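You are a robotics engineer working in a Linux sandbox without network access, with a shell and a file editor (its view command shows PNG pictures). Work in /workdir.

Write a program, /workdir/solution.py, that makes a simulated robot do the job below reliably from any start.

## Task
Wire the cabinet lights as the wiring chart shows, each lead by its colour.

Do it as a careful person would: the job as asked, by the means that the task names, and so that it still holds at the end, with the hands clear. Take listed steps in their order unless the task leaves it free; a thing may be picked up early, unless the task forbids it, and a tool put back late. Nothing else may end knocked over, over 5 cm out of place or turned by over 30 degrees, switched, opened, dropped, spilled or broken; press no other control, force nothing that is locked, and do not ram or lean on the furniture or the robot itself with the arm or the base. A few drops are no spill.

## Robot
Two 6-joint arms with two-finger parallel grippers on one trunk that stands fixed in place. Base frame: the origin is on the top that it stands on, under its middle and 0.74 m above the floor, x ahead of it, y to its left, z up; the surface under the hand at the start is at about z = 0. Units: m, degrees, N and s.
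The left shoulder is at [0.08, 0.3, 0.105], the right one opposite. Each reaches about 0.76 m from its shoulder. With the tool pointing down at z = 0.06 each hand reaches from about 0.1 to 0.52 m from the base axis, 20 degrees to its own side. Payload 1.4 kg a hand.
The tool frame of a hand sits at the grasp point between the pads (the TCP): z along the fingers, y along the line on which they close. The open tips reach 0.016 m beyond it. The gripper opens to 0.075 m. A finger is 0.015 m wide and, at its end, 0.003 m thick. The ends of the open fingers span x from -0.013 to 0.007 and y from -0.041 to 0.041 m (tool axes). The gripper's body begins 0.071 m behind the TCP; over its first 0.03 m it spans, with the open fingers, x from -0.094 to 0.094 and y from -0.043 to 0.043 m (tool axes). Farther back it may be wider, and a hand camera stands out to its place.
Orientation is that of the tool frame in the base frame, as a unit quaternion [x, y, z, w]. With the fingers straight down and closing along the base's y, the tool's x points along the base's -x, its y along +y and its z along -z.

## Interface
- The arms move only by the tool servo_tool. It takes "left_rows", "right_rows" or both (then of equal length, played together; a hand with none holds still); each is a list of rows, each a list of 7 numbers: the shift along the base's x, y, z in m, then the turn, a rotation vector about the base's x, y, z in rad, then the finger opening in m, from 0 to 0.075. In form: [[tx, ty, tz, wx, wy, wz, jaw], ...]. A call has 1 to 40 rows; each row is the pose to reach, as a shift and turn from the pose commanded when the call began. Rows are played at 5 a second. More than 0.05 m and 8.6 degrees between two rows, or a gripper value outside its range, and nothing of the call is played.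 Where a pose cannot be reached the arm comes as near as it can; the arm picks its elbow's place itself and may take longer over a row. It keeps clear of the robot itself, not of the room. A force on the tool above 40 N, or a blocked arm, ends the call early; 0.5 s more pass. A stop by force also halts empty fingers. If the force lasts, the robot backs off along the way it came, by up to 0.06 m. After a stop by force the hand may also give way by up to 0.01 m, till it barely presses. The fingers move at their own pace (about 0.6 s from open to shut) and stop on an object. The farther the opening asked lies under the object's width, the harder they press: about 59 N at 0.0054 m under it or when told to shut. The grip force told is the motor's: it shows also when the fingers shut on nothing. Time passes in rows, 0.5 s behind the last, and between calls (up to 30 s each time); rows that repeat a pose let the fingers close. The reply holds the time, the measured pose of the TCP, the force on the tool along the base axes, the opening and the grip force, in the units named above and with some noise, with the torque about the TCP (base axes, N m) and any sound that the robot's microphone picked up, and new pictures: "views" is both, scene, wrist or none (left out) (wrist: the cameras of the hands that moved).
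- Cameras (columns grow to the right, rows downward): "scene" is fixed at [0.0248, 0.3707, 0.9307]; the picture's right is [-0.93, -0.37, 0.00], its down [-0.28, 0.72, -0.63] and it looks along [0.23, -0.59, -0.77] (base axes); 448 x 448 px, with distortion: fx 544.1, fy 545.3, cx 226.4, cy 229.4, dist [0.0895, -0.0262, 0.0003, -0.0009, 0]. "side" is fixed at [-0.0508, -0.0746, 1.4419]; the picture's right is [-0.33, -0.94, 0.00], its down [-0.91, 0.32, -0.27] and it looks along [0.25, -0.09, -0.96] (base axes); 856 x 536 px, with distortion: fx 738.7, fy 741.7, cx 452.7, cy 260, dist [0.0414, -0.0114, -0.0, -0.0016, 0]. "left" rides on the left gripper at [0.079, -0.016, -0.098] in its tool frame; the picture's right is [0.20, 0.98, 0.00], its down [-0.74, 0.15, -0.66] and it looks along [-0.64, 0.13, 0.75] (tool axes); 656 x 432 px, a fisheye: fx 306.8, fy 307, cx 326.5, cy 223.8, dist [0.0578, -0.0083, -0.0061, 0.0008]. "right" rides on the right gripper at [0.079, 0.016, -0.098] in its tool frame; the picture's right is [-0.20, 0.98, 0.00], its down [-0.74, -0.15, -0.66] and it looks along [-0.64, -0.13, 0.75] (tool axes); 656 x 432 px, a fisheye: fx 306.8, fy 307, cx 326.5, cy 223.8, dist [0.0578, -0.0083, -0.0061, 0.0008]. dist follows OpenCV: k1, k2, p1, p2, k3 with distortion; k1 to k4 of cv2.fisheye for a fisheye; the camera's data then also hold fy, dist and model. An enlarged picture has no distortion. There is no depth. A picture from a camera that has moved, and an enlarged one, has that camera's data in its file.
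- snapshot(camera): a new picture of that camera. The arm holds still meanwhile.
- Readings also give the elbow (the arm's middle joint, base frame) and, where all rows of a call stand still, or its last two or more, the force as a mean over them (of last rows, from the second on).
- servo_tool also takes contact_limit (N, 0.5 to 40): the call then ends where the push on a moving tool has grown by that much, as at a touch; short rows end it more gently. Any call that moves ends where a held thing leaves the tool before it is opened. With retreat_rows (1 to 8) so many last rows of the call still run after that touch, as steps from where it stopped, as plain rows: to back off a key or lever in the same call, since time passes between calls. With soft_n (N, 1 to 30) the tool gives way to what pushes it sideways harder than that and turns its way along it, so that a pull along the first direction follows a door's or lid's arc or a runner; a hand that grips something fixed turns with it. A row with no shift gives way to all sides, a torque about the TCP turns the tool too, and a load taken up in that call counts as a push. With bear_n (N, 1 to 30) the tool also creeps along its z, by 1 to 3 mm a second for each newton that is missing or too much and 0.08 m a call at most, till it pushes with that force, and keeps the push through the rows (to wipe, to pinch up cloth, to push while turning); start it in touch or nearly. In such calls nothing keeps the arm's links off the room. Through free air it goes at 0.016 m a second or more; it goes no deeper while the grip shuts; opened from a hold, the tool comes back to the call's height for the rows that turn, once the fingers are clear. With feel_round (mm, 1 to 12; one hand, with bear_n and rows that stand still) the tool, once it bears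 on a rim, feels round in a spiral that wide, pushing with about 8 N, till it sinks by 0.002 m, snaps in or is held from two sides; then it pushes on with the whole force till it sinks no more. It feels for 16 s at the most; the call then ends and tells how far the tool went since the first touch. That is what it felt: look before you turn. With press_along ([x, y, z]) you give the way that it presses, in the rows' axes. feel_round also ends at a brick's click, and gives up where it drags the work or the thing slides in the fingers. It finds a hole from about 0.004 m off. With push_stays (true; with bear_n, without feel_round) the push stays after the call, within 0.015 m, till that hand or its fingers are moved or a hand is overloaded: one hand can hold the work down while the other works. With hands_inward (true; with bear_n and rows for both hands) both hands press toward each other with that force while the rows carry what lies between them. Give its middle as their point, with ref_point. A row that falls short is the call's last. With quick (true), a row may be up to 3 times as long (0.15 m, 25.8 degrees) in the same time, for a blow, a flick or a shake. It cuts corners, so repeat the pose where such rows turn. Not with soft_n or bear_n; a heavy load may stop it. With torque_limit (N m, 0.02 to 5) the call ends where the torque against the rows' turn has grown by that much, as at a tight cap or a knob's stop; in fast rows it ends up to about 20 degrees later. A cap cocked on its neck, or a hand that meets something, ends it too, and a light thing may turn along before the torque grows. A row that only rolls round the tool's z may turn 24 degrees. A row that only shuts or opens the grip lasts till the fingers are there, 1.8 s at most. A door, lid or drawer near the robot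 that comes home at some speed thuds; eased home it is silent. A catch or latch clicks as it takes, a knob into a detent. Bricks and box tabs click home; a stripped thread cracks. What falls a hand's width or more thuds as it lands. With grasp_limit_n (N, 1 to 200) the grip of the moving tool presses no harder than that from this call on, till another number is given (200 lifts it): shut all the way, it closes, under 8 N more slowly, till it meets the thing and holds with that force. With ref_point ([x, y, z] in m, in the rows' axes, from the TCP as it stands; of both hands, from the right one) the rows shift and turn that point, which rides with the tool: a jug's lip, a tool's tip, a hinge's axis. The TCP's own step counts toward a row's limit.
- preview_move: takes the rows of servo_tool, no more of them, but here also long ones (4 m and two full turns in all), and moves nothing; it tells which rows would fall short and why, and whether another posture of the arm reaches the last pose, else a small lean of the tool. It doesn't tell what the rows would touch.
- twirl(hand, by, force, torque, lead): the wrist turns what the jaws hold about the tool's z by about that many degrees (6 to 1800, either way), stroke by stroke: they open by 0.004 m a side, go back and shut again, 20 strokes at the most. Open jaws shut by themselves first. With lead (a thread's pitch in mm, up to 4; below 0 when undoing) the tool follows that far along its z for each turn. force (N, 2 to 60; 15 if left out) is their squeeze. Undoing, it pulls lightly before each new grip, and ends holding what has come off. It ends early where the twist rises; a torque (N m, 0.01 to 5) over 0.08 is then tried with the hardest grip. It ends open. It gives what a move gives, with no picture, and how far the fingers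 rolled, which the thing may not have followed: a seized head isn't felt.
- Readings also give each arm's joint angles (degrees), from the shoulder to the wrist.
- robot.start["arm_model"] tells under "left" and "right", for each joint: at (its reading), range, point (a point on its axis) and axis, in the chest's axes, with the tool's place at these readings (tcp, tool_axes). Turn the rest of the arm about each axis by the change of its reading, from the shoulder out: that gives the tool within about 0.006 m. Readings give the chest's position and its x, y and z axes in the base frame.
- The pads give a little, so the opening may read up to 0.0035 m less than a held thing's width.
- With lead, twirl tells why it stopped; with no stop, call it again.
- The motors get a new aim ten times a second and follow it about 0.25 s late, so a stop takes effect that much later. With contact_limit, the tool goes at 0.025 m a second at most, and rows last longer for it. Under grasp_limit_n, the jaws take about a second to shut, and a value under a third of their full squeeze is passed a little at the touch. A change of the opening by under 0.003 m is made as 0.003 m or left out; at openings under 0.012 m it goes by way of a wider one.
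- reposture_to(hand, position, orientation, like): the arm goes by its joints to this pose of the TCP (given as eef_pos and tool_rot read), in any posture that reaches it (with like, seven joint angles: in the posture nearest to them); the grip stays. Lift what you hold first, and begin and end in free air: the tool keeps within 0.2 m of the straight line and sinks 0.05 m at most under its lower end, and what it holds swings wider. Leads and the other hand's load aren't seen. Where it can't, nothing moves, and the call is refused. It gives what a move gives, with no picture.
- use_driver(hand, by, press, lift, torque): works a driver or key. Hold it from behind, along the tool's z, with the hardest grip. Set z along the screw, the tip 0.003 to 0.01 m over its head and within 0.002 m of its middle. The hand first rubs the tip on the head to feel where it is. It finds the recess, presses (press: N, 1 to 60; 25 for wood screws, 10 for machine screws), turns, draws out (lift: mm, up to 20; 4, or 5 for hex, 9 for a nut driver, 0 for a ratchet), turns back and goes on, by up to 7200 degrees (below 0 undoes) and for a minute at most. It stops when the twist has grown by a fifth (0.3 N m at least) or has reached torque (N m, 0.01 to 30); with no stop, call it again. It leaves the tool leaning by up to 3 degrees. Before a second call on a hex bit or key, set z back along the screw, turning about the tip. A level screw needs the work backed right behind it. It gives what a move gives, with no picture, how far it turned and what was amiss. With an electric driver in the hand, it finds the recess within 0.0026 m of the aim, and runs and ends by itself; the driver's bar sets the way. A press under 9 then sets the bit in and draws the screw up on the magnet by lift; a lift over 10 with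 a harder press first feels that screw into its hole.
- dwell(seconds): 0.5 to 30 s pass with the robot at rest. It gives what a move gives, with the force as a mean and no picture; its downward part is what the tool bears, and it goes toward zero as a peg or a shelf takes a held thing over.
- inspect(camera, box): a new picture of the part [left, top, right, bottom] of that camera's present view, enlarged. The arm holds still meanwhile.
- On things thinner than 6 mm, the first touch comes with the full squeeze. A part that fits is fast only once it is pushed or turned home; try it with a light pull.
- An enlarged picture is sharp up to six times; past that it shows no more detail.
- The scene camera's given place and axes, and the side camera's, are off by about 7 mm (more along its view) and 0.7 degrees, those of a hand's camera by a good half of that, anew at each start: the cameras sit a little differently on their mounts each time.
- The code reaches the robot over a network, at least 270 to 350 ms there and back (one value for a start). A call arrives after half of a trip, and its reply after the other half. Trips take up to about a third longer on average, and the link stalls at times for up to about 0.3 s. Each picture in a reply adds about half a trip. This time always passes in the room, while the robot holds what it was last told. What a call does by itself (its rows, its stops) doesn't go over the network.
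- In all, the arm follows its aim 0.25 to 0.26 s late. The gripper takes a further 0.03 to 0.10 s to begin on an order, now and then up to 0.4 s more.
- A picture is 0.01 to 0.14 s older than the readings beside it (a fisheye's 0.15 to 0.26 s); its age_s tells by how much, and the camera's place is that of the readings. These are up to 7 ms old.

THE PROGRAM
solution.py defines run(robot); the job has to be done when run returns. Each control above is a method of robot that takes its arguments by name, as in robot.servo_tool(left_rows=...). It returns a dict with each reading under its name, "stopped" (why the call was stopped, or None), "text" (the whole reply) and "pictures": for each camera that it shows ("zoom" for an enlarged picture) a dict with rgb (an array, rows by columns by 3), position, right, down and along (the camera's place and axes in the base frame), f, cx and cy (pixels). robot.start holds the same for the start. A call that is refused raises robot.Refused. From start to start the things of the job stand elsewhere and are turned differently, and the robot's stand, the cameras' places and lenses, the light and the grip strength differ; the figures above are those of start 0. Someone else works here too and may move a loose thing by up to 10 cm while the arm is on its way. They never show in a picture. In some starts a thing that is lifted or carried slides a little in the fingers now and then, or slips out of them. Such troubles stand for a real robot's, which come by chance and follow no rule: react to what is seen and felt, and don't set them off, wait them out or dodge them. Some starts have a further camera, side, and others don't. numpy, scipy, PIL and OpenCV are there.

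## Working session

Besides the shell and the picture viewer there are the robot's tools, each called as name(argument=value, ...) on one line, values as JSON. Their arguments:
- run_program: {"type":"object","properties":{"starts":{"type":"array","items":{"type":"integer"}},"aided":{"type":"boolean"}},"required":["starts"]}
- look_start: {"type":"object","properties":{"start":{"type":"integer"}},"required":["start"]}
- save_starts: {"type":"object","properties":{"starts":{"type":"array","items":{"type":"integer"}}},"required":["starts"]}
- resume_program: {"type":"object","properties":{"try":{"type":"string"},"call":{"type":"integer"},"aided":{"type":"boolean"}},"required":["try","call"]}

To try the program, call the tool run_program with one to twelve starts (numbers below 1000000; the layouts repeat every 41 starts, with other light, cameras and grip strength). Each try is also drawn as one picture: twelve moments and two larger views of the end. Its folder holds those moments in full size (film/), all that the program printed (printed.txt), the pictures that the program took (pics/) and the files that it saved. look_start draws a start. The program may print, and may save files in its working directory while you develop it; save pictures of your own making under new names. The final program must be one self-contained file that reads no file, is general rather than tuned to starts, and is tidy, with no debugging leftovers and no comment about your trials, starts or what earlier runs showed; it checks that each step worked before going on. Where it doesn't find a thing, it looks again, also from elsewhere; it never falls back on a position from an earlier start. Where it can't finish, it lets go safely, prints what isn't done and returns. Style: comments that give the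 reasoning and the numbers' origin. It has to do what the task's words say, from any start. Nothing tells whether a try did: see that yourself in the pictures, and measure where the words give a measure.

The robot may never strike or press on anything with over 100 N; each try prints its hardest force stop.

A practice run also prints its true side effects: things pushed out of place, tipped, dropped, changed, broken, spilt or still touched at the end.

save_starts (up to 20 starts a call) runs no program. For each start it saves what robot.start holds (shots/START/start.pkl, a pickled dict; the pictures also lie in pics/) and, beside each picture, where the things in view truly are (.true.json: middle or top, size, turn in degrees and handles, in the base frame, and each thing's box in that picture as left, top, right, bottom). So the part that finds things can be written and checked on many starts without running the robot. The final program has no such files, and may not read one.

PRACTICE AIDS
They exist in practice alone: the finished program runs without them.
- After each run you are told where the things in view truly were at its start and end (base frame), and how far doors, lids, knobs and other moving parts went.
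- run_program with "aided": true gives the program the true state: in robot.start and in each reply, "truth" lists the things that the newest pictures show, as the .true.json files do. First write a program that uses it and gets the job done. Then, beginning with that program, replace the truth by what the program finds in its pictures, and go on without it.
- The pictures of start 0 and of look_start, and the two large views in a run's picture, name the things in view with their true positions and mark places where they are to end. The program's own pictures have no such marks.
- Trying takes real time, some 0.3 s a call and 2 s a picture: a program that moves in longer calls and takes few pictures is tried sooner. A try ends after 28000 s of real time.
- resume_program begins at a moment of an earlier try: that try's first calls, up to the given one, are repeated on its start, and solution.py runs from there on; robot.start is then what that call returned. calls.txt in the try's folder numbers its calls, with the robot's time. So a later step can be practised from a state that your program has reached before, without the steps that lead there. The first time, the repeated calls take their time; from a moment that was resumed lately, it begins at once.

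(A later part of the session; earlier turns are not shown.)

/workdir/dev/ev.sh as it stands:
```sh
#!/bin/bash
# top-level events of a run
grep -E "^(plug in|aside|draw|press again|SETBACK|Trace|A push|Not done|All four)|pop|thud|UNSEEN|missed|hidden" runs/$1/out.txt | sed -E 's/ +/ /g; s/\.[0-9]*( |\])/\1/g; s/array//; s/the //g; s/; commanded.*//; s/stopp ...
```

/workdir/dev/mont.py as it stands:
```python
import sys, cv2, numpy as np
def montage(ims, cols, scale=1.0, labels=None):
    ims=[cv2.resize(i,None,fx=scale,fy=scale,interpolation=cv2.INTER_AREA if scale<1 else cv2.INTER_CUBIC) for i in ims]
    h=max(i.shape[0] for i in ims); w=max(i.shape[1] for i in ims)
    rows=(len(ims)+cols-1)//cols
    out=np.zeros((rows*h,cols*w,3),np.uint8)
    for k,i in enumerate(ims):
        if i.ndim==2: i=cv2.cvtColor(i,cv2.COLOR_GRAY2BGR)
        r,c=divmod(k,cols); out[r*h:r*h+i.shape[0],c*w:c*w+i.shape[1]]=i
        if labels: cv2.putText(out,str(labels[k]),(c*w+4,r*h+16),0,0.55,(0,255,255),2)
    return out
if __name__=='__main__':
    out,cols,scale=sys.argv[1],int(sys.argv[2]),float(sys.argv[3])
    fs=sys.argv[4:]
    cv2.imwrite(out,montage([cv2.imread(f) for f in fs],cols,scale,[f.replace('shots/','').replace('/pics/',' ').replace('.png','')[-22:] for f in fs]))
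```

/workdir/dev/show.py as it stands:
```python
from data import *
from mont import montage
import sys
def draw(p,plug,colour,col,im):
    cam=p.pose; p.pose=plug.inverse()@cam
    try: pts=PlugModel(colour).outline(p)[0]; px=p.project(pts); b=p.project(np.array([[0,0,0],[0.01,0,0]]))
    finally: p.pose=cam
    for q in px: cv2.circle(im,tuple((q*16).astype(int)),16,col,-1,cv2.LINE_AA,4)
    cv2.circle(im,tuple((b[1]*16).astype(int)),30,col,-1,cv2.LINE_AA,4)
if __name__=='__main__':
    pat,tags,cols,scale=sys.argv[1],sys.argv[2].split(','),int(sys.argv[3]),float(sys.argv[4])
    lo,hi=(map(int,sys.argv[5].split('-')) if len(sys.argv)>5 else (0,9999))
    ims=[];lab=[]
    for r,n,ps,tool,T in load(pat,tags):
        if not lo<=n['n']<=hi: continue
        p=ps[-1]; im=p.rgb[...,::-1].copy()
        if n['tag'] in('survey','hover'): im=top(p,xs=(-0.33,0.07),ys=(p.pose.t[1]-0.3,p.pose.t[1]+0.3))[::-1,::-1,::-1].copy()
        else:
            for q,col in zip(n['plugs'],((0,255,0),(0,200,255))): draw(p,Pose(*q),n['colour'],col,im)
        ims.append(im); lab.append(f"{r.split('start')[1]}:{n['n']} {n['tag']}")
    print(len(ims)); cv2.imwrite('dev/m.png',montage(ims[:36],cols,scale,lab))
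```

run_program(starts=[4,2,8,10,11,13,17,19], aided=true)

```text
start 4: the program ran to its end; ended at 672 s after 426 calls; force stops 0; side effects: none; picture: runs/026_start4/film.png
truly, at the start (base frame, m): grey lead middle [0.289, 0.101, 0.002]; grey plug middle [0.381, 0.166, 0.006], turned -81.0 degrees; grey plug middle [0.396, 0.067, 0.006], turned -81.0 degrees; black lead middle [0.261, 0.282, 0.002]; black plug middle [0.372, 0.301, 0.006], turned -107.0 degrees; black plug middle [0.344, 0.205, 0.006], turned -107.0 degrees; white lead middle [0.176, -0.218, 0.002]; white plug middle [0.288, -0.207, 0.006], turned -111.0 degrees; white plug middle [0.252, -0.3, 0.006], turned -111.0 degrees; red lead middle [0.236, -0.087, 0.002]; red plug middle [0.328, -0.022, 0.006], turned -81.0 degrees; red plug middle [0.343, -0.121, 0.006], turned -81.0 degrees; pine offcut middle [0.665, -0.44, 0.01], turned -87.0 degrees; pine offcut middle [0.66, 0.48, 0.01], turned -92.0 degrees; wiring chart middle [0.663, 0.017, 0.133], turned -87.0 degrees
truly, at the end (base frame, m): grey lead middle [0.327, 0.34, 0.014]; grey plug middle [0.427, 0.395, 0.03], turned -90.0 degrees; grey plug middle [0.427, 0.285, 0.03], turned -89.0 degrees; black lead middle [0.327, 0.154, 0.015]; black plug middle [0.427, 0.205, 0.03], turned -90.0 degrees; black plug middle [0.427, 0.106, 0.03], turned -90.0 degrees; white lead middle [0.329, 0.015, 0.016]; white plug middle [0.427, 0.054, 0.03], turned -90.0 degrees; white plug middle [0.426, -0.041, 0.031], turned -89.0 degrees; red lead middle [0.329, -0.248, 0.014]; red plug middle [0.427, -0.18, 0.03], turned -91.0 degrees; red plug middle [0.427, -0.315, 0.03], turned -90.0 degrees; pine offcut middle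 [0.665, -0.44, 0.01], turned -87.0 degrees; pine offcut middle [0.66, 0.48, 0.01], turned -92.0 degrees
done 8 calls 426 setbacks 0
real 1213 cpu 39 MB 403

start 2: the program ran to its end; ended at 718 s after 441 calls; force stops 0; side effects: none; picture: runs/026_start2/film.png
truly, at the start (base frame, m): grey lead middle [0.266, 0.101, 0.002]; grey plug middle [0.379, 0.102, 0.006], turned -115.0 degrees; grey plug middle [0.336, 0.013, 0.006], turned -115.0 degrees; black lead middle [0.279, 0.277, 0.002]; black plug middle [0.377, 0.332, 0.006], turned -87.0 degrees; black plug middle [0.383, 0.233, 0.006], turned -87.0 degrees; white lead middle [0.306, -0.233, 0.002]; white plug middle [0.397, -0.166, 0.006], turned -80.0 degrees; white plug middle [0.414, -0.265, 0.006], turned -80.0 degrees; red lead middle [0.293, -0.04, 0.002]; red plug middle [0.402, -0.01, 0.006], turned -100.0 degrees; red plug middle [0.383, -0.108, 0.006], turned -101.0 degrees; pine offcut middle [0.665, -0.44, 0.01], turned -87.0 degrees; pine offcut middle [0.66, 0.48, 0.01], turned -92.0 degrees; wiring chart middle [0.66, 0.038, 0.133], turned -87.0 degrees
truly, at the end (base frame, m): grey lead middle [0.327, 0.34, 0.014]; grey plug middle [0.427, 0.395, 0.03], turned -90.0 degrees; grey plug middle [0.427, 0.285, 0.03], turned -89.0 degrees; black lead middle [0.327, 0.152, 0.014]; black plug middle [0.427, 0.205, 0.03], turned -90.0 degrees; black plug middle [0.427, 0.106, 0.03], turned -89.0 degrees; white lead middle [0.327, 0.009, 0.015]; white plug middle [0.427, 0.054, 0.03], turned -91.0 degrees; white plug middle [0.427, -0.04, 0.03], turned -91.0 degrees; red lead middle [0.329, -0.248, 0.013]; red plug middle [0.427, -0.18, 0.03], turned -91.0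 degrees; red plug middle [0.427, -0.315, 0.029], turned -90.0 degrees; pine offcut middle [0.665, -0.44, 0.01], turned -87.0 degrees; pine offcut middle [0.66, 0.48, 0.01], turned -92.0 degrees
done 8 calls 441 setbacks 1
real 1178 cpu 42 MB 443

start 8: the program ran to its end; ended at 708 s after 437 calls; force stops 0; side effects: none; picture: runs/026_start8/film.png
truly, at the start (base frame, m): grey lead middle [0.256, -0.147, 0.002]; grey plug middle [0.348, -0.081, 0.006], turned -80.0 degrees; grey plug middle [0.364, -0.18, 0.006], turned -80.0 degrees; black lead middle [0.235, 0.047, 0.002]; black plug middle [0.343, 0.08, 0.006], turned -99.0 degrees; black plug middle [0.327, -0.018, 0.006], turned -99.0 degrees; white lead middle [0.217, -0.521, 0.002]; white plug middle [0.328, -0.505, 0.006], turned -108.0 degrees; white plug middle [0.297, -0.6, 0.006], turned -108.0 degrees; red lead middle [0.187, -0.379, 0.002]; red plug middle [0.249, -0.284, 0.006], turned -60.0 degrees; red plug middle [0.299, -0.37, 0.006], turned -60.0 degrees; wiring chart middle [0.662, -0.283, 0.133], turned -86.0 degrees; pine offcut middle [0.66, 0.18, 0.01], turned -92.0 degrees
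truly, at the end (base frame, m): grey lead middle [0.327, 0.041, 0.015]; grey plug middle [0.427, 0.095, 0.03], turned -90.0 degrees; grey plug middle [0.427, -0.015, 0.03], turned -89.0 degrees; black lead middle [0.327, -0.146, 0.016]; black plug middle [0.427, -0.095, 0.03], turned -91.0 degrees; black plug middle [0.426, -0.194, 0.031], turned -90.0 degrees; white lead middle [0.327, -0.294, 0.015]; white plug middle [0.427, -0.246, 0.03], turned -90.0 degrees; white plug middle [0.427, -0.34, 0.03], turned -89.0 degrees; red lead middle [0.329, -0.55, 0.014]; red plug middle [0.427, -0.48, 0.03], turned -90.0 degrees; red plug middle [0.427, -0.615, 0.03], turned -89.0 degrees; wiring chart middle [0.662, -0.283, 0.133], turned -86.0 degrees; pine offcut middle [0.66, 0.18, 0.01], turned -92.0 degrees
done 8 calls 437 setbacks 0
real 1196 cpu 43 MB 415

start 10: the program ran to its end; ended at 703 s after 444 calls; force stops 0; side effects: none; picture: runs/026_start10/film.png
truly, at the start (base frame, m): grey lead middle [0.255, 0.075, 0.002]; grey plug middle [0.351, 0.134, 0.006], turned -85.0 degrees; grey plug middle [0.36, 0.035, 0.006], turned -85.0 degrees; black lead middle [0.222, 0.268, 0.002]; black plug middle [0.307, 0.342, 0.006], turned -75.0 degrees; black plug middle [0.332, 0.246, 0.006], turned -75.0 degrees; white lead middle [0.201, -0.139, 0.002]; white plug middle [0.31, -0.111, 0.006], turned -102.0 degrees; white plug middle [0.289, -0.209, 0.006], turned -102.0 degrees; red lead middle [0.282, -0.094, 0.003]; red plug middle [0.392, -0.075, 0.006], turned -106.0 degrees; red plug middle [0.364, -0.172, 0.006], turned -106.0 degrees; pine offcut middle [0.665, -0.44, 0.01], turned -87.0 degrees; pine offcut middle [0.66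, 0.48, 0.01], turned -92.0 degrees; wiring chart middle [0.654, 0.035, 0.133], turned -86.0 degrees
truly, at the end (base frame, m): grey lead middle [0.327, 0.341, 0.014]; grey plug middle [0.426, 0.395, 0.029], turned -90.0 degrees; grey plug middle [0.427, 0.285, 0.03], turned -89.0 degrees; black lead middle [0.327, 0.153, 0.014]; black plug middle [0.427, 0.205, 0.03], turned -90.0 degrees; black plug middle [0.427, 0.106, 0.03], turned -89.0 degrees; white lead middle [0.326, 0.008, 0.015]; white plug middle [0.427, 0.054, 0.03], turned -89.0 degrees; white plug middle [0.425, -0.04, 0.031], turned -89.0 degrees; red lead middle [0.329, -0.247, 0.014]; red plug middle [0.427, -0.18, 0.03], turned -91.0 degrees; red plug middle [0.427, -0.315, 0.03], turned -90.0 degrees; pine offcut middle [0.665, -0.44, 0.01], turned -87.0 degrees; pine offcut middle [0.66, 0.48, 0.01], turned -92.0 degrees
done 8 calls 444 setbacks 0
real 1199 cpu 37 MB 376

start 11: the program ran to its end; ended at 687 s after 420 calls; force stops 0; side effects: none; picture: runs/026_start11/film.png
truly, at the start (base frame, m): grey lead middle [0.251, 0.16, 0.002]; grey plug middle [0.361, 0.136, 0.006], turned -129.0 degrees; grey plug middle [0.298, 0.058, 0.006], turned -129.0 degrees; black lead middle [0.256, 0.347, 0.002]; black plug middle [0.368, 0.338, 0.006], turned -121.0 degrees; black plug middle [0.317, 0.252, 0.006], turned -121.0 degrees; white lead middle [0.266, -0.348, 0.002]; white plug middle [0.321, -0.25, 0.006], turned -56.0 degrees; white plug middle [0.377, -0.332, 0.006], turned -56.0 degrees; red lead middle [0.305, -0.06, 0.002]; red plug middle [0.417, -0.052, 0.006], turned -112.0 degrees; red plug middle [0.379, -0.145, 0.006], turned -112.0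 degrees; pine offcut middle [0.665, -0.44, 0.01], turned -87.0 degrees; pine offcut middle [0.66, 0.48, 0.01], turned -92.0 degrees; wiring chart middle [0.667, -0.003, 0.133], turned -85.0 degrees
truly, at the end (base frame, m): grey lead middle [0.327, 0.341, 0.014]; grey plug middle [0.427, 0.395, 0.03], turned -90.0 degrees; grey plug middle [0.427, 0.285, 0.03], turned -89.0 degrees; black lead middle [0.327, 0.153, 0.016]; black plug middle [0.426, 0.205, 0.031], turned -89.0 degrees; black plug middle [0.427, 0.106, 0.03], turned -89.0 degrees; white lead middle [0.327, 0.007, 0.014]; white plug middle [0.427, 0.054, 0.03], turned -90.0 degrees; white plug middle [0.427, -0.04, 0.03], turned -90.0 degrees; red lead middle [0.329, -0.248, 0.014]; red plug middle [0.427, -0.18, 0.03], turned -90.0 degrees; red plug middle [0.427, -0.315, 0.03], turned -90.0 degrees; pine offcut middle [0.665, -0.44, 0.01], turned -87.0 degrees; pine offcut middle [0.66, 0.48, 0.01], turned -92.0 degrees
done 8 calls 420 setbacks 0
real 1161 cpu 42 MB 451

start 13: the program ran to its end; ended at 654 s after 413 calls; force stops 0; side effects: none; picture: runs/026_start13/film.png
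truly, at the start (base frame, m): grey lead middle [0.289, 0.132, 0.002]; grey plug middle [0.366, 0.214, 0.006], turned -70.0 degrees; grey plug middle [0.401, 0.121, 0.006], turned -70.0 degrees; black lead middle [0.266, 0.392, 0.002]; black plug middle [0.379, 0.383, 0.006], turned -121.0 degrees; black plug middle [0.328, 0.297, 0.006], turned -121.0 degrees; white lead middle [0.286, -0.242, 0.002]; white plug middle [0.388, -0.193, 0.006], turned -91.0 degrees; white plug middle [0.386, -0.293, 0.006], turned -91.0 degrees; red lead middle [0.218, -0.042, 0.002]; red plug middle [0.327, -0.011, 0.006], turned -101.0 degrees; red plug middle [0.308, -0.11, 0.006], turned -101.0 degrees; pine offcut middle [0.665, -0.44, 0.01], turned -87.0 degrees; pine offcut middle [0.66, 0.48, 0.01], turned -92.0 degrees; wiring chart middle [0.649, 0.007, 0.133], turned -89.0 degrees
truly, at the end (base frame, m): grey lead middle [0.327, 0.341, 0.014]; grey plug middle [0.427, 0.395, 0.03], turned -90.0 degrees; grey plug middle [0.427, 0.285, 0.03], turned -90.0 degrees; black lead middle [0.327, 0.154, 0.014]; black plug middle [0.427, 0.205, 0.03], turned -90.0 degrees; black plug middle [0.427, 0.106, 0.03], turned -89.0 degrees; white lead middle [0.327, 0.008, 0.014]; white plug middle [0.426, 0.054, 0.029], turned -90.0 degrees; white plug middle [0.427, -0.04, 0.03], turned -90.0 degrees; red lead middle [0.329, -0.249, 0.014]; red plug middle [0.427, -0.18, 0.03], turned -91.0 degrees; red plug middle [0.427, -0.315, 0.03], turned -90.0 degrees; pine offcut middle [0.665, -0.44, 0.01], turned -87.0 degrees; pine offcut middle [0.66, 0.48, 0.01], turned -92.0 degrees
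done 8 calls 413 setbacks 0
real 1122 cpu 43 MB 470

start 17: the program ran to its end; ended at 773 s after 478 calls; force stops 0; side effects: none; picture: runs/026_start17/film.png
truly, at the start (base frame, m): grey lead middle [0.286, 0.171, 0.002]; grey plug middle [0.382, 0.23, 0.006], turned -85.0 degrees; grey plug middle [0.392, 0.131, 0.006], turned -85.0 degrees; black lead middle [0.262, 0.3, 0.002]; black plug middle [0.35, 0.37, 0.006], turned -78.0 degrees; black plug middle [0.371, 0.272, 0.006], turned -78.0 degrees; white lead middle [0.17, -0.232, 0.002]; white plug middle [0.281, -0.212, 0.006], turned -106.0 degrees; white plug middle [0.253, -0.308, 0.006], turned -106.0 degrees; red lead middle [0.267, -0.032, 0.002]; red plug middle [0.379, -0.041, 0.006], turned -121.0 degrees; red plug middle [0.327, -0.127, 0.006], turned -121.0 degrees; pine offcut middle [0.665, -0.44, 0.01], turned -87.0 degrees; pine offcut middle [0.66, 0.48, 0.01], turned -92.0 degrees; wiring chart middle [0.678, 0.039, 0.133], turned -90.0 degrees
truly, at the end (base frame, m): grey lead middle [0.327, 0.338, 0.014]; grey plug middle [0.427, 0.395, 0.03], turned -90.0 degrees; grey plug middle [0.427, 0.285, 0.03], turned -90.0 degrees; black lead middle [0.327, 0.156, 0.014]; black plug middle [0.427, 0.205, 0.03], turned -90.0 degrees; black plug middle [0.427, 0.106, 0.03], turned -90.0 degrees; white lead middle [0.327, 0.009, 0.015]; white plug middle [0.427, 0.054, 0.03], turned -91.0 degrees; white plug middle [0.427, -0.04, 0.03], turned -90.0 degrees; red lead middle [0.329, -0.248, 0.013]; red plug middle [0.427, -0.18, 0.03], turned -91.0 degrees; red plug middle [0.426, -0.315, 0.029], turned -90.0 degrees; pine offcut middle [0.665, -0.44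, 0.01], turned -87.0 degrees; pine offcut middle [0.66, 0.48, 0.01], turned -92.0 degrees
done 8 calls 478 setbacks 2
real 1230 cpu 50 MB 481

start 19: the program ran to its end; ended at 780 s after 486 calls; force stops 0; side effects: none; picture: runs/026_start19/film.png
truly, at the start (base frame, m): grey lead middle [0.264, 0.043, 0.002]; grey plug middle [0.325, 0.137, 0.006], turned -59.0 degrees; grey plug middle [0.376, 0.052, 0.006], turned -59.0 degrees; black lead middle [0.196, 0.264, 0.002]; black plug middle [0.267, 0.351, 0.006], turned -66.0 degrees; black plug middle [0.308, 0.26, 0.006], turned -66.0 degrees; white lead middle [0.185, -0.112, 0.003]; white plug middle [0.297, -0.095, 0.006], turned -107.0 degrees; white plug middle [0.266, -0.19, 0.006], turned -108.0 degrees; red lead middle [0.283, -0.087, 0.002]; red plug middle [0.386, -0.04, 0.006], turned -92.0 degrees; red plug middle [0.383, -0.14, 0.006], turned -92.0 degrees; pine offcut middle [0.665, -0.44, 0.01], turned -87.0 degrees; pine offcut middle [0.66, 0.48, 0.01], turned -92.0 degrees; wiring chart middle [0.673, 0.033, 0.133], turned -87.0 degrees
truly, at the end (base frame, m): grey lead middle [0.249, 0.178, 0.005]; grey plug middle [0.391, 0.227, 0.006], turned -65.0 degrees; grey plug middle [0.249, 0.047, 0.006], turned -156.0 degrees; black lead middle [0.328, 0.159, 0.014]; black plug middle [0.427, 0.205, 0.03], turned -89.0 degrees; black plug middle [0.427, 0.106, 0.03], turned -89.0 degrees; white lead middle [0.327, 0.008, 0.014]; white plug middle [0.427, 0.054, 0.03], turned -90.0 degrees; white plug middle [0.427, -0.04, 0.03], turned -90.0 degrees; red lead middle [0.331, -0.238, 0.015]; red plug middle [0.427, -0.18, 0.03], turned -90.0 degrees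; red plug middle [0.427, -0.315, 0.03], turned -90.0 degrees; pine offcut middle [0.665, -0.44, 0.01], turned -87.0 degrees; pine offcut middle [0.66, 0.48, 0.01], turned -92.0 degrees
done 6 calls 486 setbacks 14
real 1312 cpu 66 MB 551
```

```bash
cd /workdir; bash dev/ev.sh 026_start19 170; echo; bash dev/ev.sh 026_start17 170; echo;  bash dev/ev.sh 026_start2 170
```

```text
 UNSEEN 23 right 0 0.0
aside 36 white red [-160 -212] hold 4 0 right -0 to 0 [-187 -252] -0 False
plug in 52 red [ -40 -159] SHORT BAR IN right 22 0 False
plug in 109 red [-55 -64] LONG BAR LINK right 22 0 False
aside 148 grey white [-50 41] hold 2 0 left -0 to 0 [-187 21] -0 False
draw 162 white [-117 -226] crossed 6 hold 11 0 right to [-208 -151] 0.0
plug in 179 white [-164 -189] DIMMER OUT left 22 0 False
plug in 217 white [-185 -236] LONG BAR IN left 22 0 False
 UNSEEN 222 left 0 1.8
SETBACK 241 white plug has moved in fingers.
 UNSEEN 248 right 0 2.3
plug in 254 white [-48 -73] LONG BAR IN right 22 0 False
aside 292 grey black [-106 115] hold 2 0 left -0 to 0 [-67 215] -0 False
aside 310 grey black [-67 215] hold 2 0 left -0 to 0 [-38 229] -25 False
aside 327 black None [-119 245] hold 8 0 left -0 to 0 [-97 205] -0 False
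plug in 343 black [-97 208] DIMMER IN left 22 0 False
plug in 380 black [-164 339] DRIVER B left 22 0 False
SETBACK 413 no hand reaches a grey plug.
SETBACK 419 no hand reaches a grey plug.
SETBACK 425 no hand reaches a grey plug.
SETBACK 431 no hand reaches a grey plug.
SETBACK 437 no hand reaches a grey plug.
SETBACK 443 no hand reaches a grey plug.
SETBACK 449 no hand reaches a grey plug.
SETBACK 455 no hand reaches a grey plug.
SETBACK 461 no hand reaches a grey plug.
SETBACK 467 no hand reaches a grey plug.
SETBACK 473 no hand reaches a grey plug.
SETBACK 479 no hand reaches a grey plug.
SETBACK 485 no hand reaches a grey plug.
Not done: SPOT IN, DRIVER A.

aside 40 white red [-143 -235] hold 4 0 right -0 to 0 [ -37 -155] -0 False
aside 59 red None [ -98 -152] hold 10 0 right -0 to 0 [ -67 -120] -0 False
SETBACK 66 fingers did not shut on what they should.
plug in 74 red [ -97 -153] SHORT BAR IN right 22 0 False
 missed 75 [ 6 3 -1] [ 0 -2 -0] 2.4020824298928627
SETBACK 88 red plug has moved in fingers.
 missed 93 [-7 -3 0] [-0 1 -0] 6.945502141674136
 missed 97 [ 8 6 -2] [ 1 -2 0] 3.4481879299133333
plug in 102 red [ -68 -337] SHORT BAR IN right 22 0 False
plug in 139 red [-63 -79] LONG BAR LINK right 22 0 False
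plug in 174 white [ -40 -160] DIMMER OUT right 22 0 False
aside 216 white None [-170 -235] hold 4 0 right 180 to 19 [ -98 -141] -25 True
plug in 233 white [-102 -146] LONG BAR IN right 22 0 False
aside 274 grey black [-44 213] hold 2 0 left -0 to 0 [-127 253] -0 False
aside 291 grey black [-33 111] hold 2 0 left -0 to 0 [-37 291] -0 False
plug in 307 black [-54 255] DIMMER IN left 22 0 False
plug in 343 black [-97 352] DRIVER B left 22 0 False
aside 376 grey None [-68 307 ] hold 6 0 left -0 to 0 [-37 347] -0 True
plug in 393 grey [-42 296] DRIVER A left 22 0 False
plug in 427 grey [-35 350] SPOT IN left 22 0 False
All four leads are wired as chart shows.

aside 33 black grey [-45 313] hold 2 0 left -0 to 0 [-187 344] -0 False
plug in 49 grey [-45 74] SPOT IN left 22 0 False
SETBACK 79 grey plug has moved in fingers.
plug in 94 grey [-84 384] SPOT IN left 22 0 False
plug in 130 grey [-114 103] DRIVER A left 22 0 False
aside 169 black None [-55 218] hold 6 0 left -0 to 0 [-37 185] -0 False
plug in 188 black [-44 189] DIMMER IN left 22 0 False
plug in 225 black [-196 345] DRIVER B left 22 0 False
aside 264 red white [-21 -33 ] hold 2 0 right -0 to 0 [ -37 -100] -0 False
plug in 281 white [ -27 -181] DIMMER OUT right 22 0 False
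plug in 319 white [ -53 -226] LONG BAR IN right 22 0 False
plug in 352 red [ -42 -129] SHORT BAR IN right 22 0 False
plug in 388 red [-45 -98] LONG BAR LINK right 22 0 False
All four leads are wired as chart shows.
```

View /workdir/runs/026_start19/film.png

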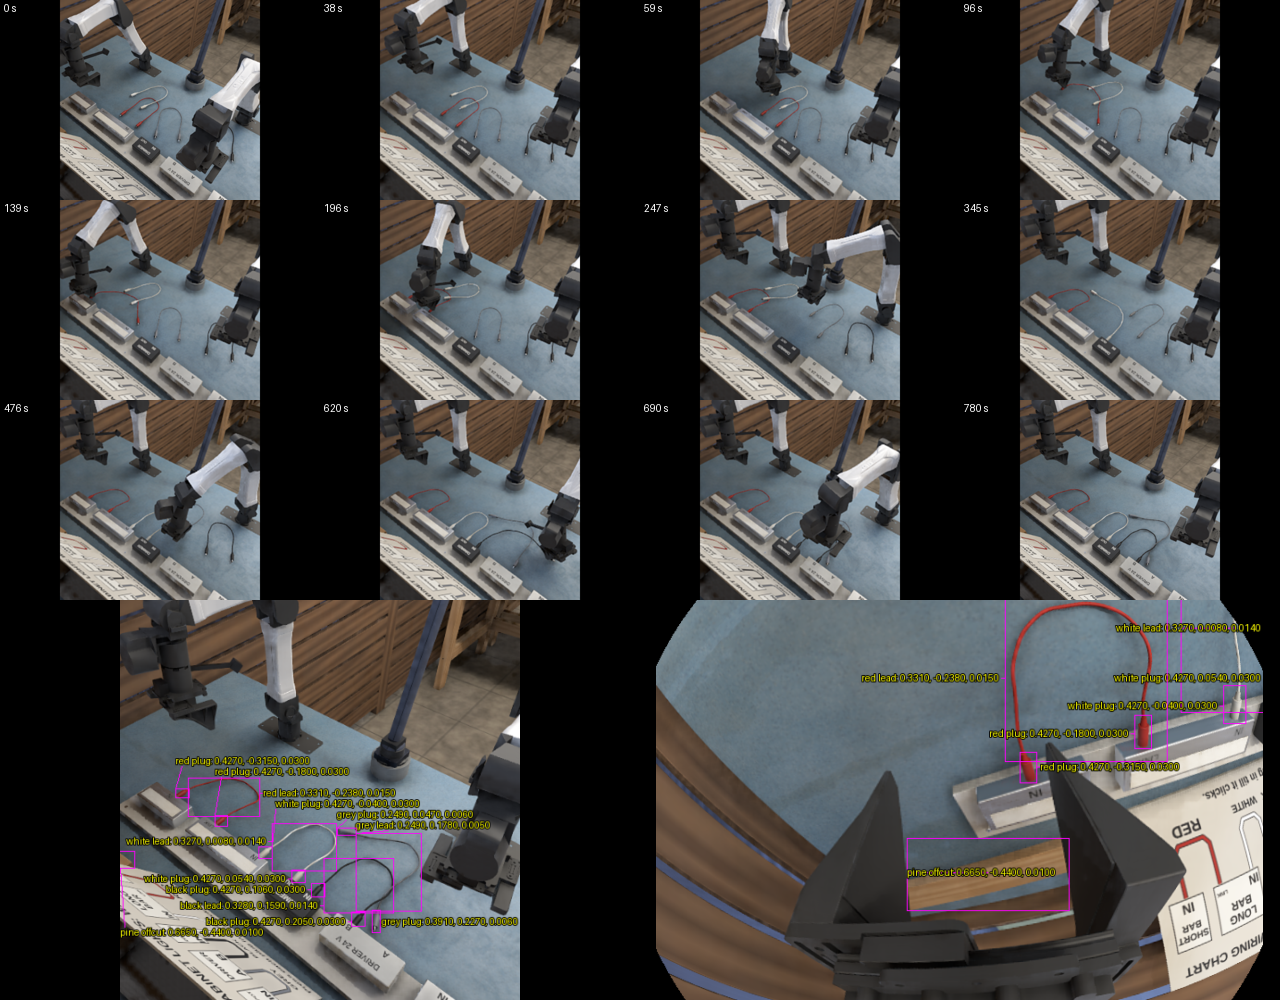

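```bash
cd /workdir; grep -n "" runs/026_start19/out.txt | awk -F: '$1>0' | sed -n '/check 40/,/SETBACK 425/p' | cut -c1-220 | head -50; cat dev/t32.py | head -40; cat dev/t46.py
```

```text
from data import *
from mont import montage
from show import draw
import sys
# python dev/t32.py cols size run:lo-hi ...   every picture of the notes in these ranges
cols,size=int(sys.argv[1]),int(sys.argv[2]); ims=[];lab=[]
for a in sys.argv[3:]:
    run,rng=a.split(':')[:2]; tags=a.split(':')[2].split(',') if a.count(':')>1 else ['hover','low','held','near','check','survey','pinch']
    lo,hi=map(int,rng.split('-'))
    for r,n,ps,tool,T in load(run,tags):
        if not lo<=n['n']<=hi: continue
        p=ps[0 if 'wide' in tags else -1]; im=p.rgb[...,::-1].copy()
        if p.fisheye and n['tag']=='hover':
            c=p.project(Pose(*n['plugs'][0])(PLUG_MIDDLE)); x0,y0=np.clip(c-80,0,[656-160,432-160]).astype(int)
            im=cv2.resize(im[y0:y0+160,x0:x0+160],None,fx=3,fy=3,interpolation=cv2.INTER_CUBIC); p.centre=(p.centre-[x0,y0]+0.5)*3-0.5; p.f=p.f*3; p.usable=cv2.resize(p.usable[y0:y0+160,x0:x0+160],None,fx=3,fy=3,interpolation=0)
        if n['tag'] in('survey','pinch') or (n['tag']=='check' and 'wide' in sys.argv[0:1]+tags): im=top(p,xs=(-0.33,0.07),ys=(p.pose.t[1]-0.25,p.pose.t[1]+0.25))[::-1,::-1,::-1].copy()
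        else:
            for q,col in zip(n['plugs'],((0,255,0),(0,200,255))): draw(p,Pose(*q),n['colour'] if n['colour'] else 'red',col,im)
        s=size/max(im.shape[:2]); im=cv2.resize(im,None,fx=s,fy=s,interpolation=cv2.INTER_AREA)
        c=np.zeros((size,size,3),np.uint8); c[:im.shape[0],:im.shape[1]]=im[:size,:size]
        ims.append(c); lab.append(f"{r.split('start')[1]}:{n['n']} {n['tag']}")
print(len(ims)); cv2.imwrite('dev/m.png',montage(ims[:30],cols,1,lab))
import sys,pickle,glob,io,contextlib
sys.path.insert(0,'/workdir'); import solution as S, numpy as np, time
np.set_printoptions(suppress=True,linewidth=200,precision=2)
class Dead:
    class Refused(Exception): pass
for r in sorted(glob.glob('/workdir/runs/'+sys.argv[1])):
    run=r.split('/')[-1]
    robot=S.Replay(Dead,run,40); job=S.Job(robot)
    with contextlib.redirect_stdout(io.StringIO()): job.bench.prepare()
    print(run,robot.n,{c:[S.mm(p.pose.t[:2]).round().astype(int).tolist() for p in job.bench.loose(c)] for c in S.COLOURS})
    t=time.time(); c=job.next_lead()
    for b,s in job.in_the_way(c)[:1]: print('  ->',c,'move',b.colour,S.mm(b.pose.t[:2]),[(S.mm(p.t[:2]).round().tolist(),round(S.heading_of(p)/S.DEG)) for p in job.places(b,s,c)[:2]],round(time.time()-t,1))
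```

```bash
cd /workdir; python dev/t32.py 2 640 026_start19:405-425:survey,check:wide
```

```text
6
```

View /workdir/dev/m.png

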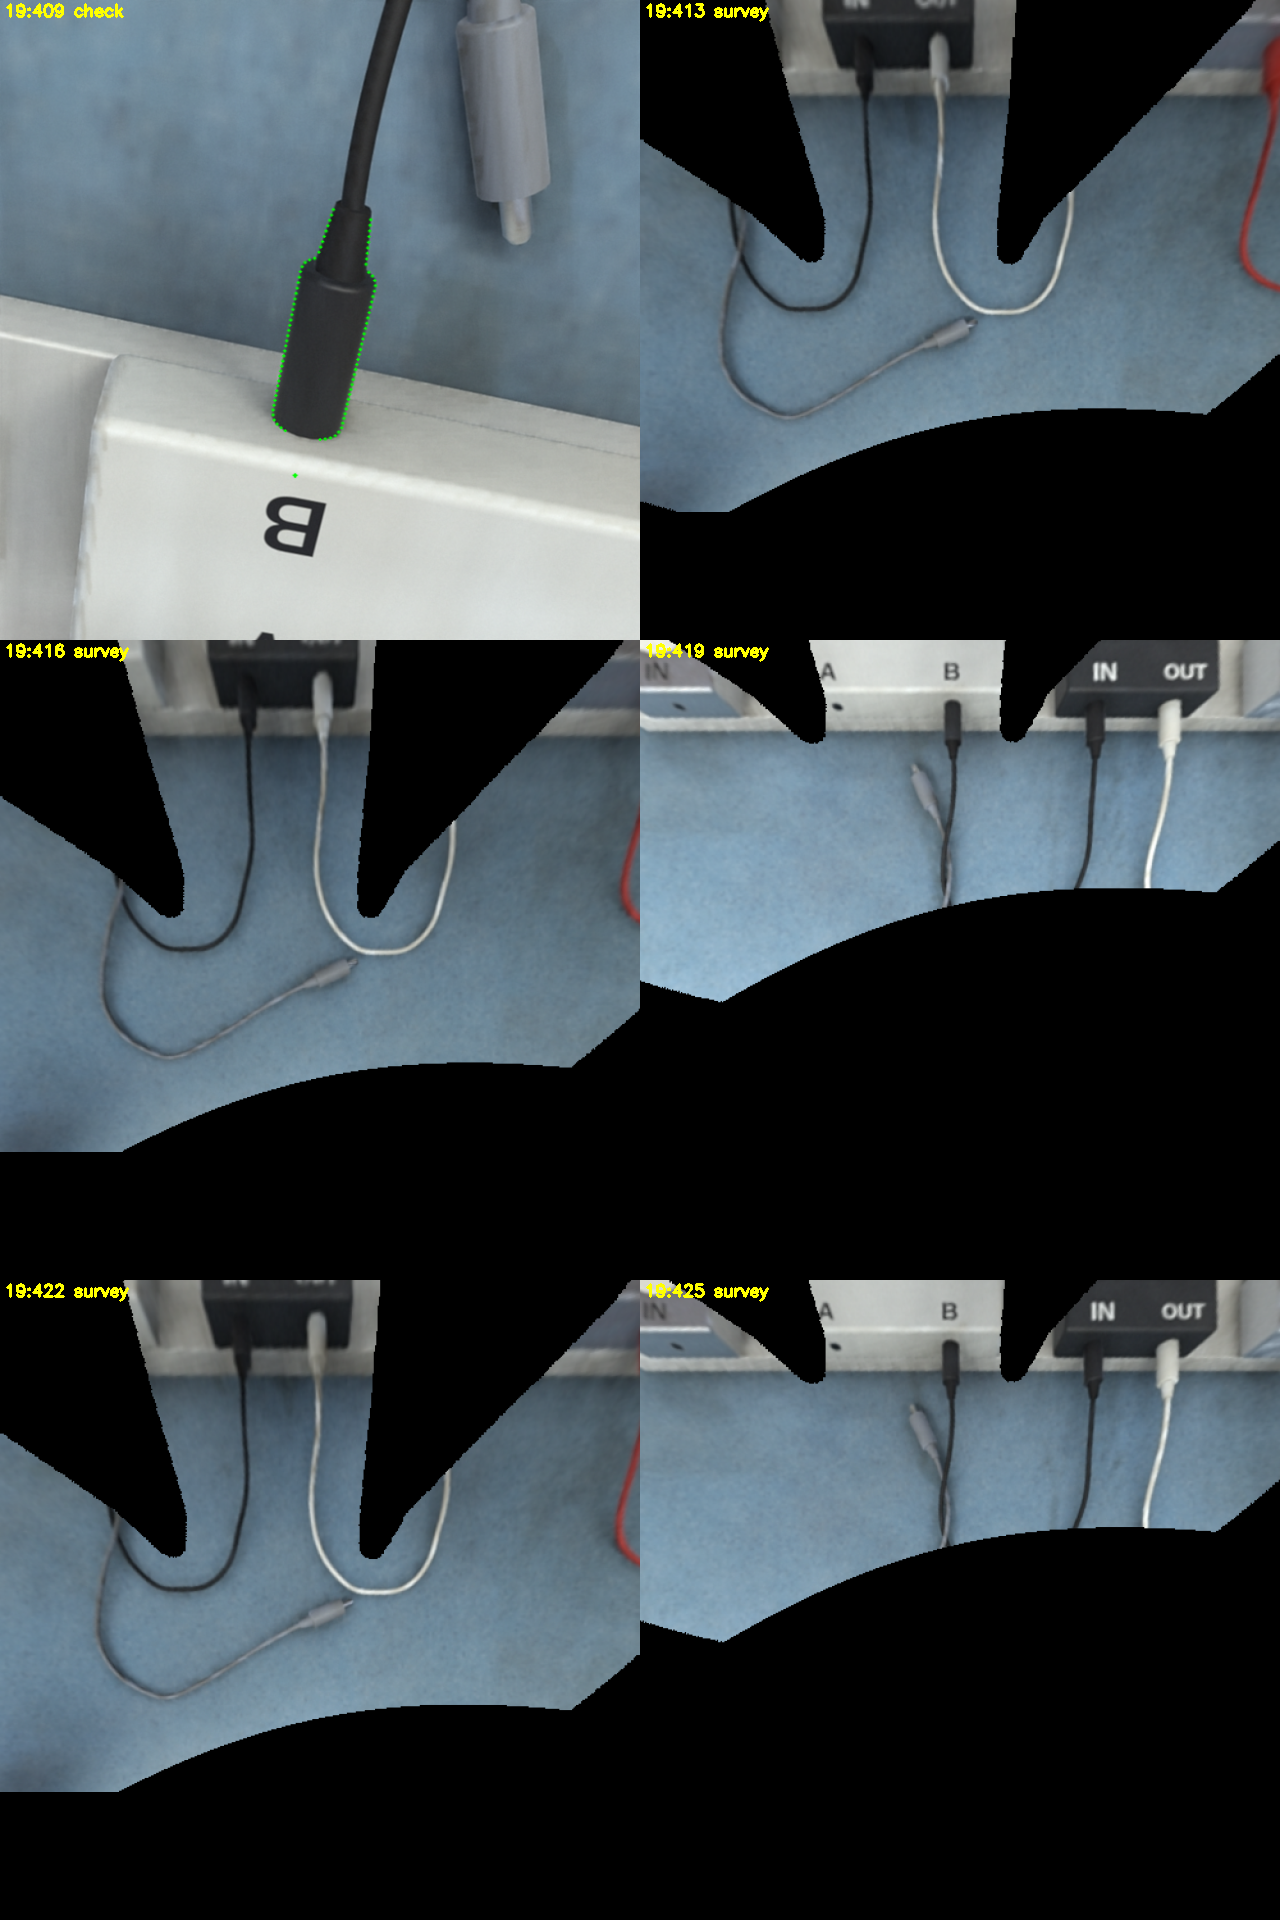

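```bash
cd /workdir; grep -n -A40 "plug in 380" runs/026_start19/out.txt | cut -c1-220 | tail -24; grep -n -B3 -A3 "^aside 3[01]\|^aside 292" runs/026_start19/out.txt | cut -c1-200
```

```text
237-  text 403 heard: snap
238-  push 403 20 0.0 [15.7  2.7  0.1] [ 0.7 -0.5  0.3] T(-4 -4 0.5; -89 90)
239-  relax 404 True [11.5  0.6  0.1] T(-4 -4 0.5; -89 91)
240-  check 410 DRIVER B 0.76 [ 1.5  0.6 -0.4] [-0.  -1.9  0.5] T(-4 -4 0.5; -89 91)
241-  costs [('grey', 0, False)]
242-plugs 413 grey [(0.92, -189.0, 17.0, -69), (0.92, -35.0, 214.0, 24)]
243-  clutter [0.01, 0.0]
244-SETBACK 413 Setback: no hand reaches a grey plug.
245-  costs [('grey', 0, False)]
246-plugs 419 grey [(0.92, -186.0, 12.0, -66), (0.89, -35.0, 214.0, 24)]
247-  crossed grey [(11, 'black')] 22
248-  clutter [0.0, 0.0]
249-SETBACK 419 Setback: no hand reaches a grey plug.
250-  costs [('grey', 0, False)]
251-plugs 425 grey [(0.9, -186.0, 12.0, -69), (0.86, -34.0, 214.0, 24)]
252-  crossed grey [(11, 'black')] 22
253-  clutter [0.0, 0.0]
254-SETBACK 425 Setback: no hand reaches a grey plug.
255-  costs [('grey', 0, False)]
256-plugs 431 grey [(0.93, -185.0, 12.0, -66), (0.89, -35.0, 214.0, 24)]
257-  crossed grey [(11, 'black')] 22
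258-  clutter [0.0, 0.0]
259-SETBACK 431 Setback: no hand reaches a grey plug.
260-  costs [('grey', 0, False)]
165-  check 284 LONG BAR IN 0.71 [0.2 0.2 0.6] [-0.   0.4 -0. ] T(-6 -5 0.5; -90 91)
166-  costs [('black', 1, False), ('grey', 2, False)]
167-plugs 288 black [(1.0, -158.0, 336.0, 24), (0.98, -116.0, 246.0, 24)]
168:aside 292 grey black [-106.3  115.7] hold 2 0.028 left -0.0 to 0 [-67.  215.7] -0.0 False
169-  pinch 294 1.0 [1.]
170-  glide 295 [ 2.2  0.2 -5.5]
171-  glide 296 [ 0.7 -0.2 -1.4]
--
174-  shut 0.012
175-  costs [('black', 0, False), ('grey', 2, True)]
176-plugs 306 black [(1.0, -158.0, 338.0, 24), (0.93, -120.0, 246.0, 24)]
177:aside 310 grey black [-67.8 215.4] hold 2 0.028 left -0.0 to 0 [-38.2 229.9] -25.0 False
178-  pinch 312 1.0 [1.]
179-  glide 313 [ 1.7  0.9 -3.8]
180-  glide 314 [ 0.3 -0.5 -1.4]
```

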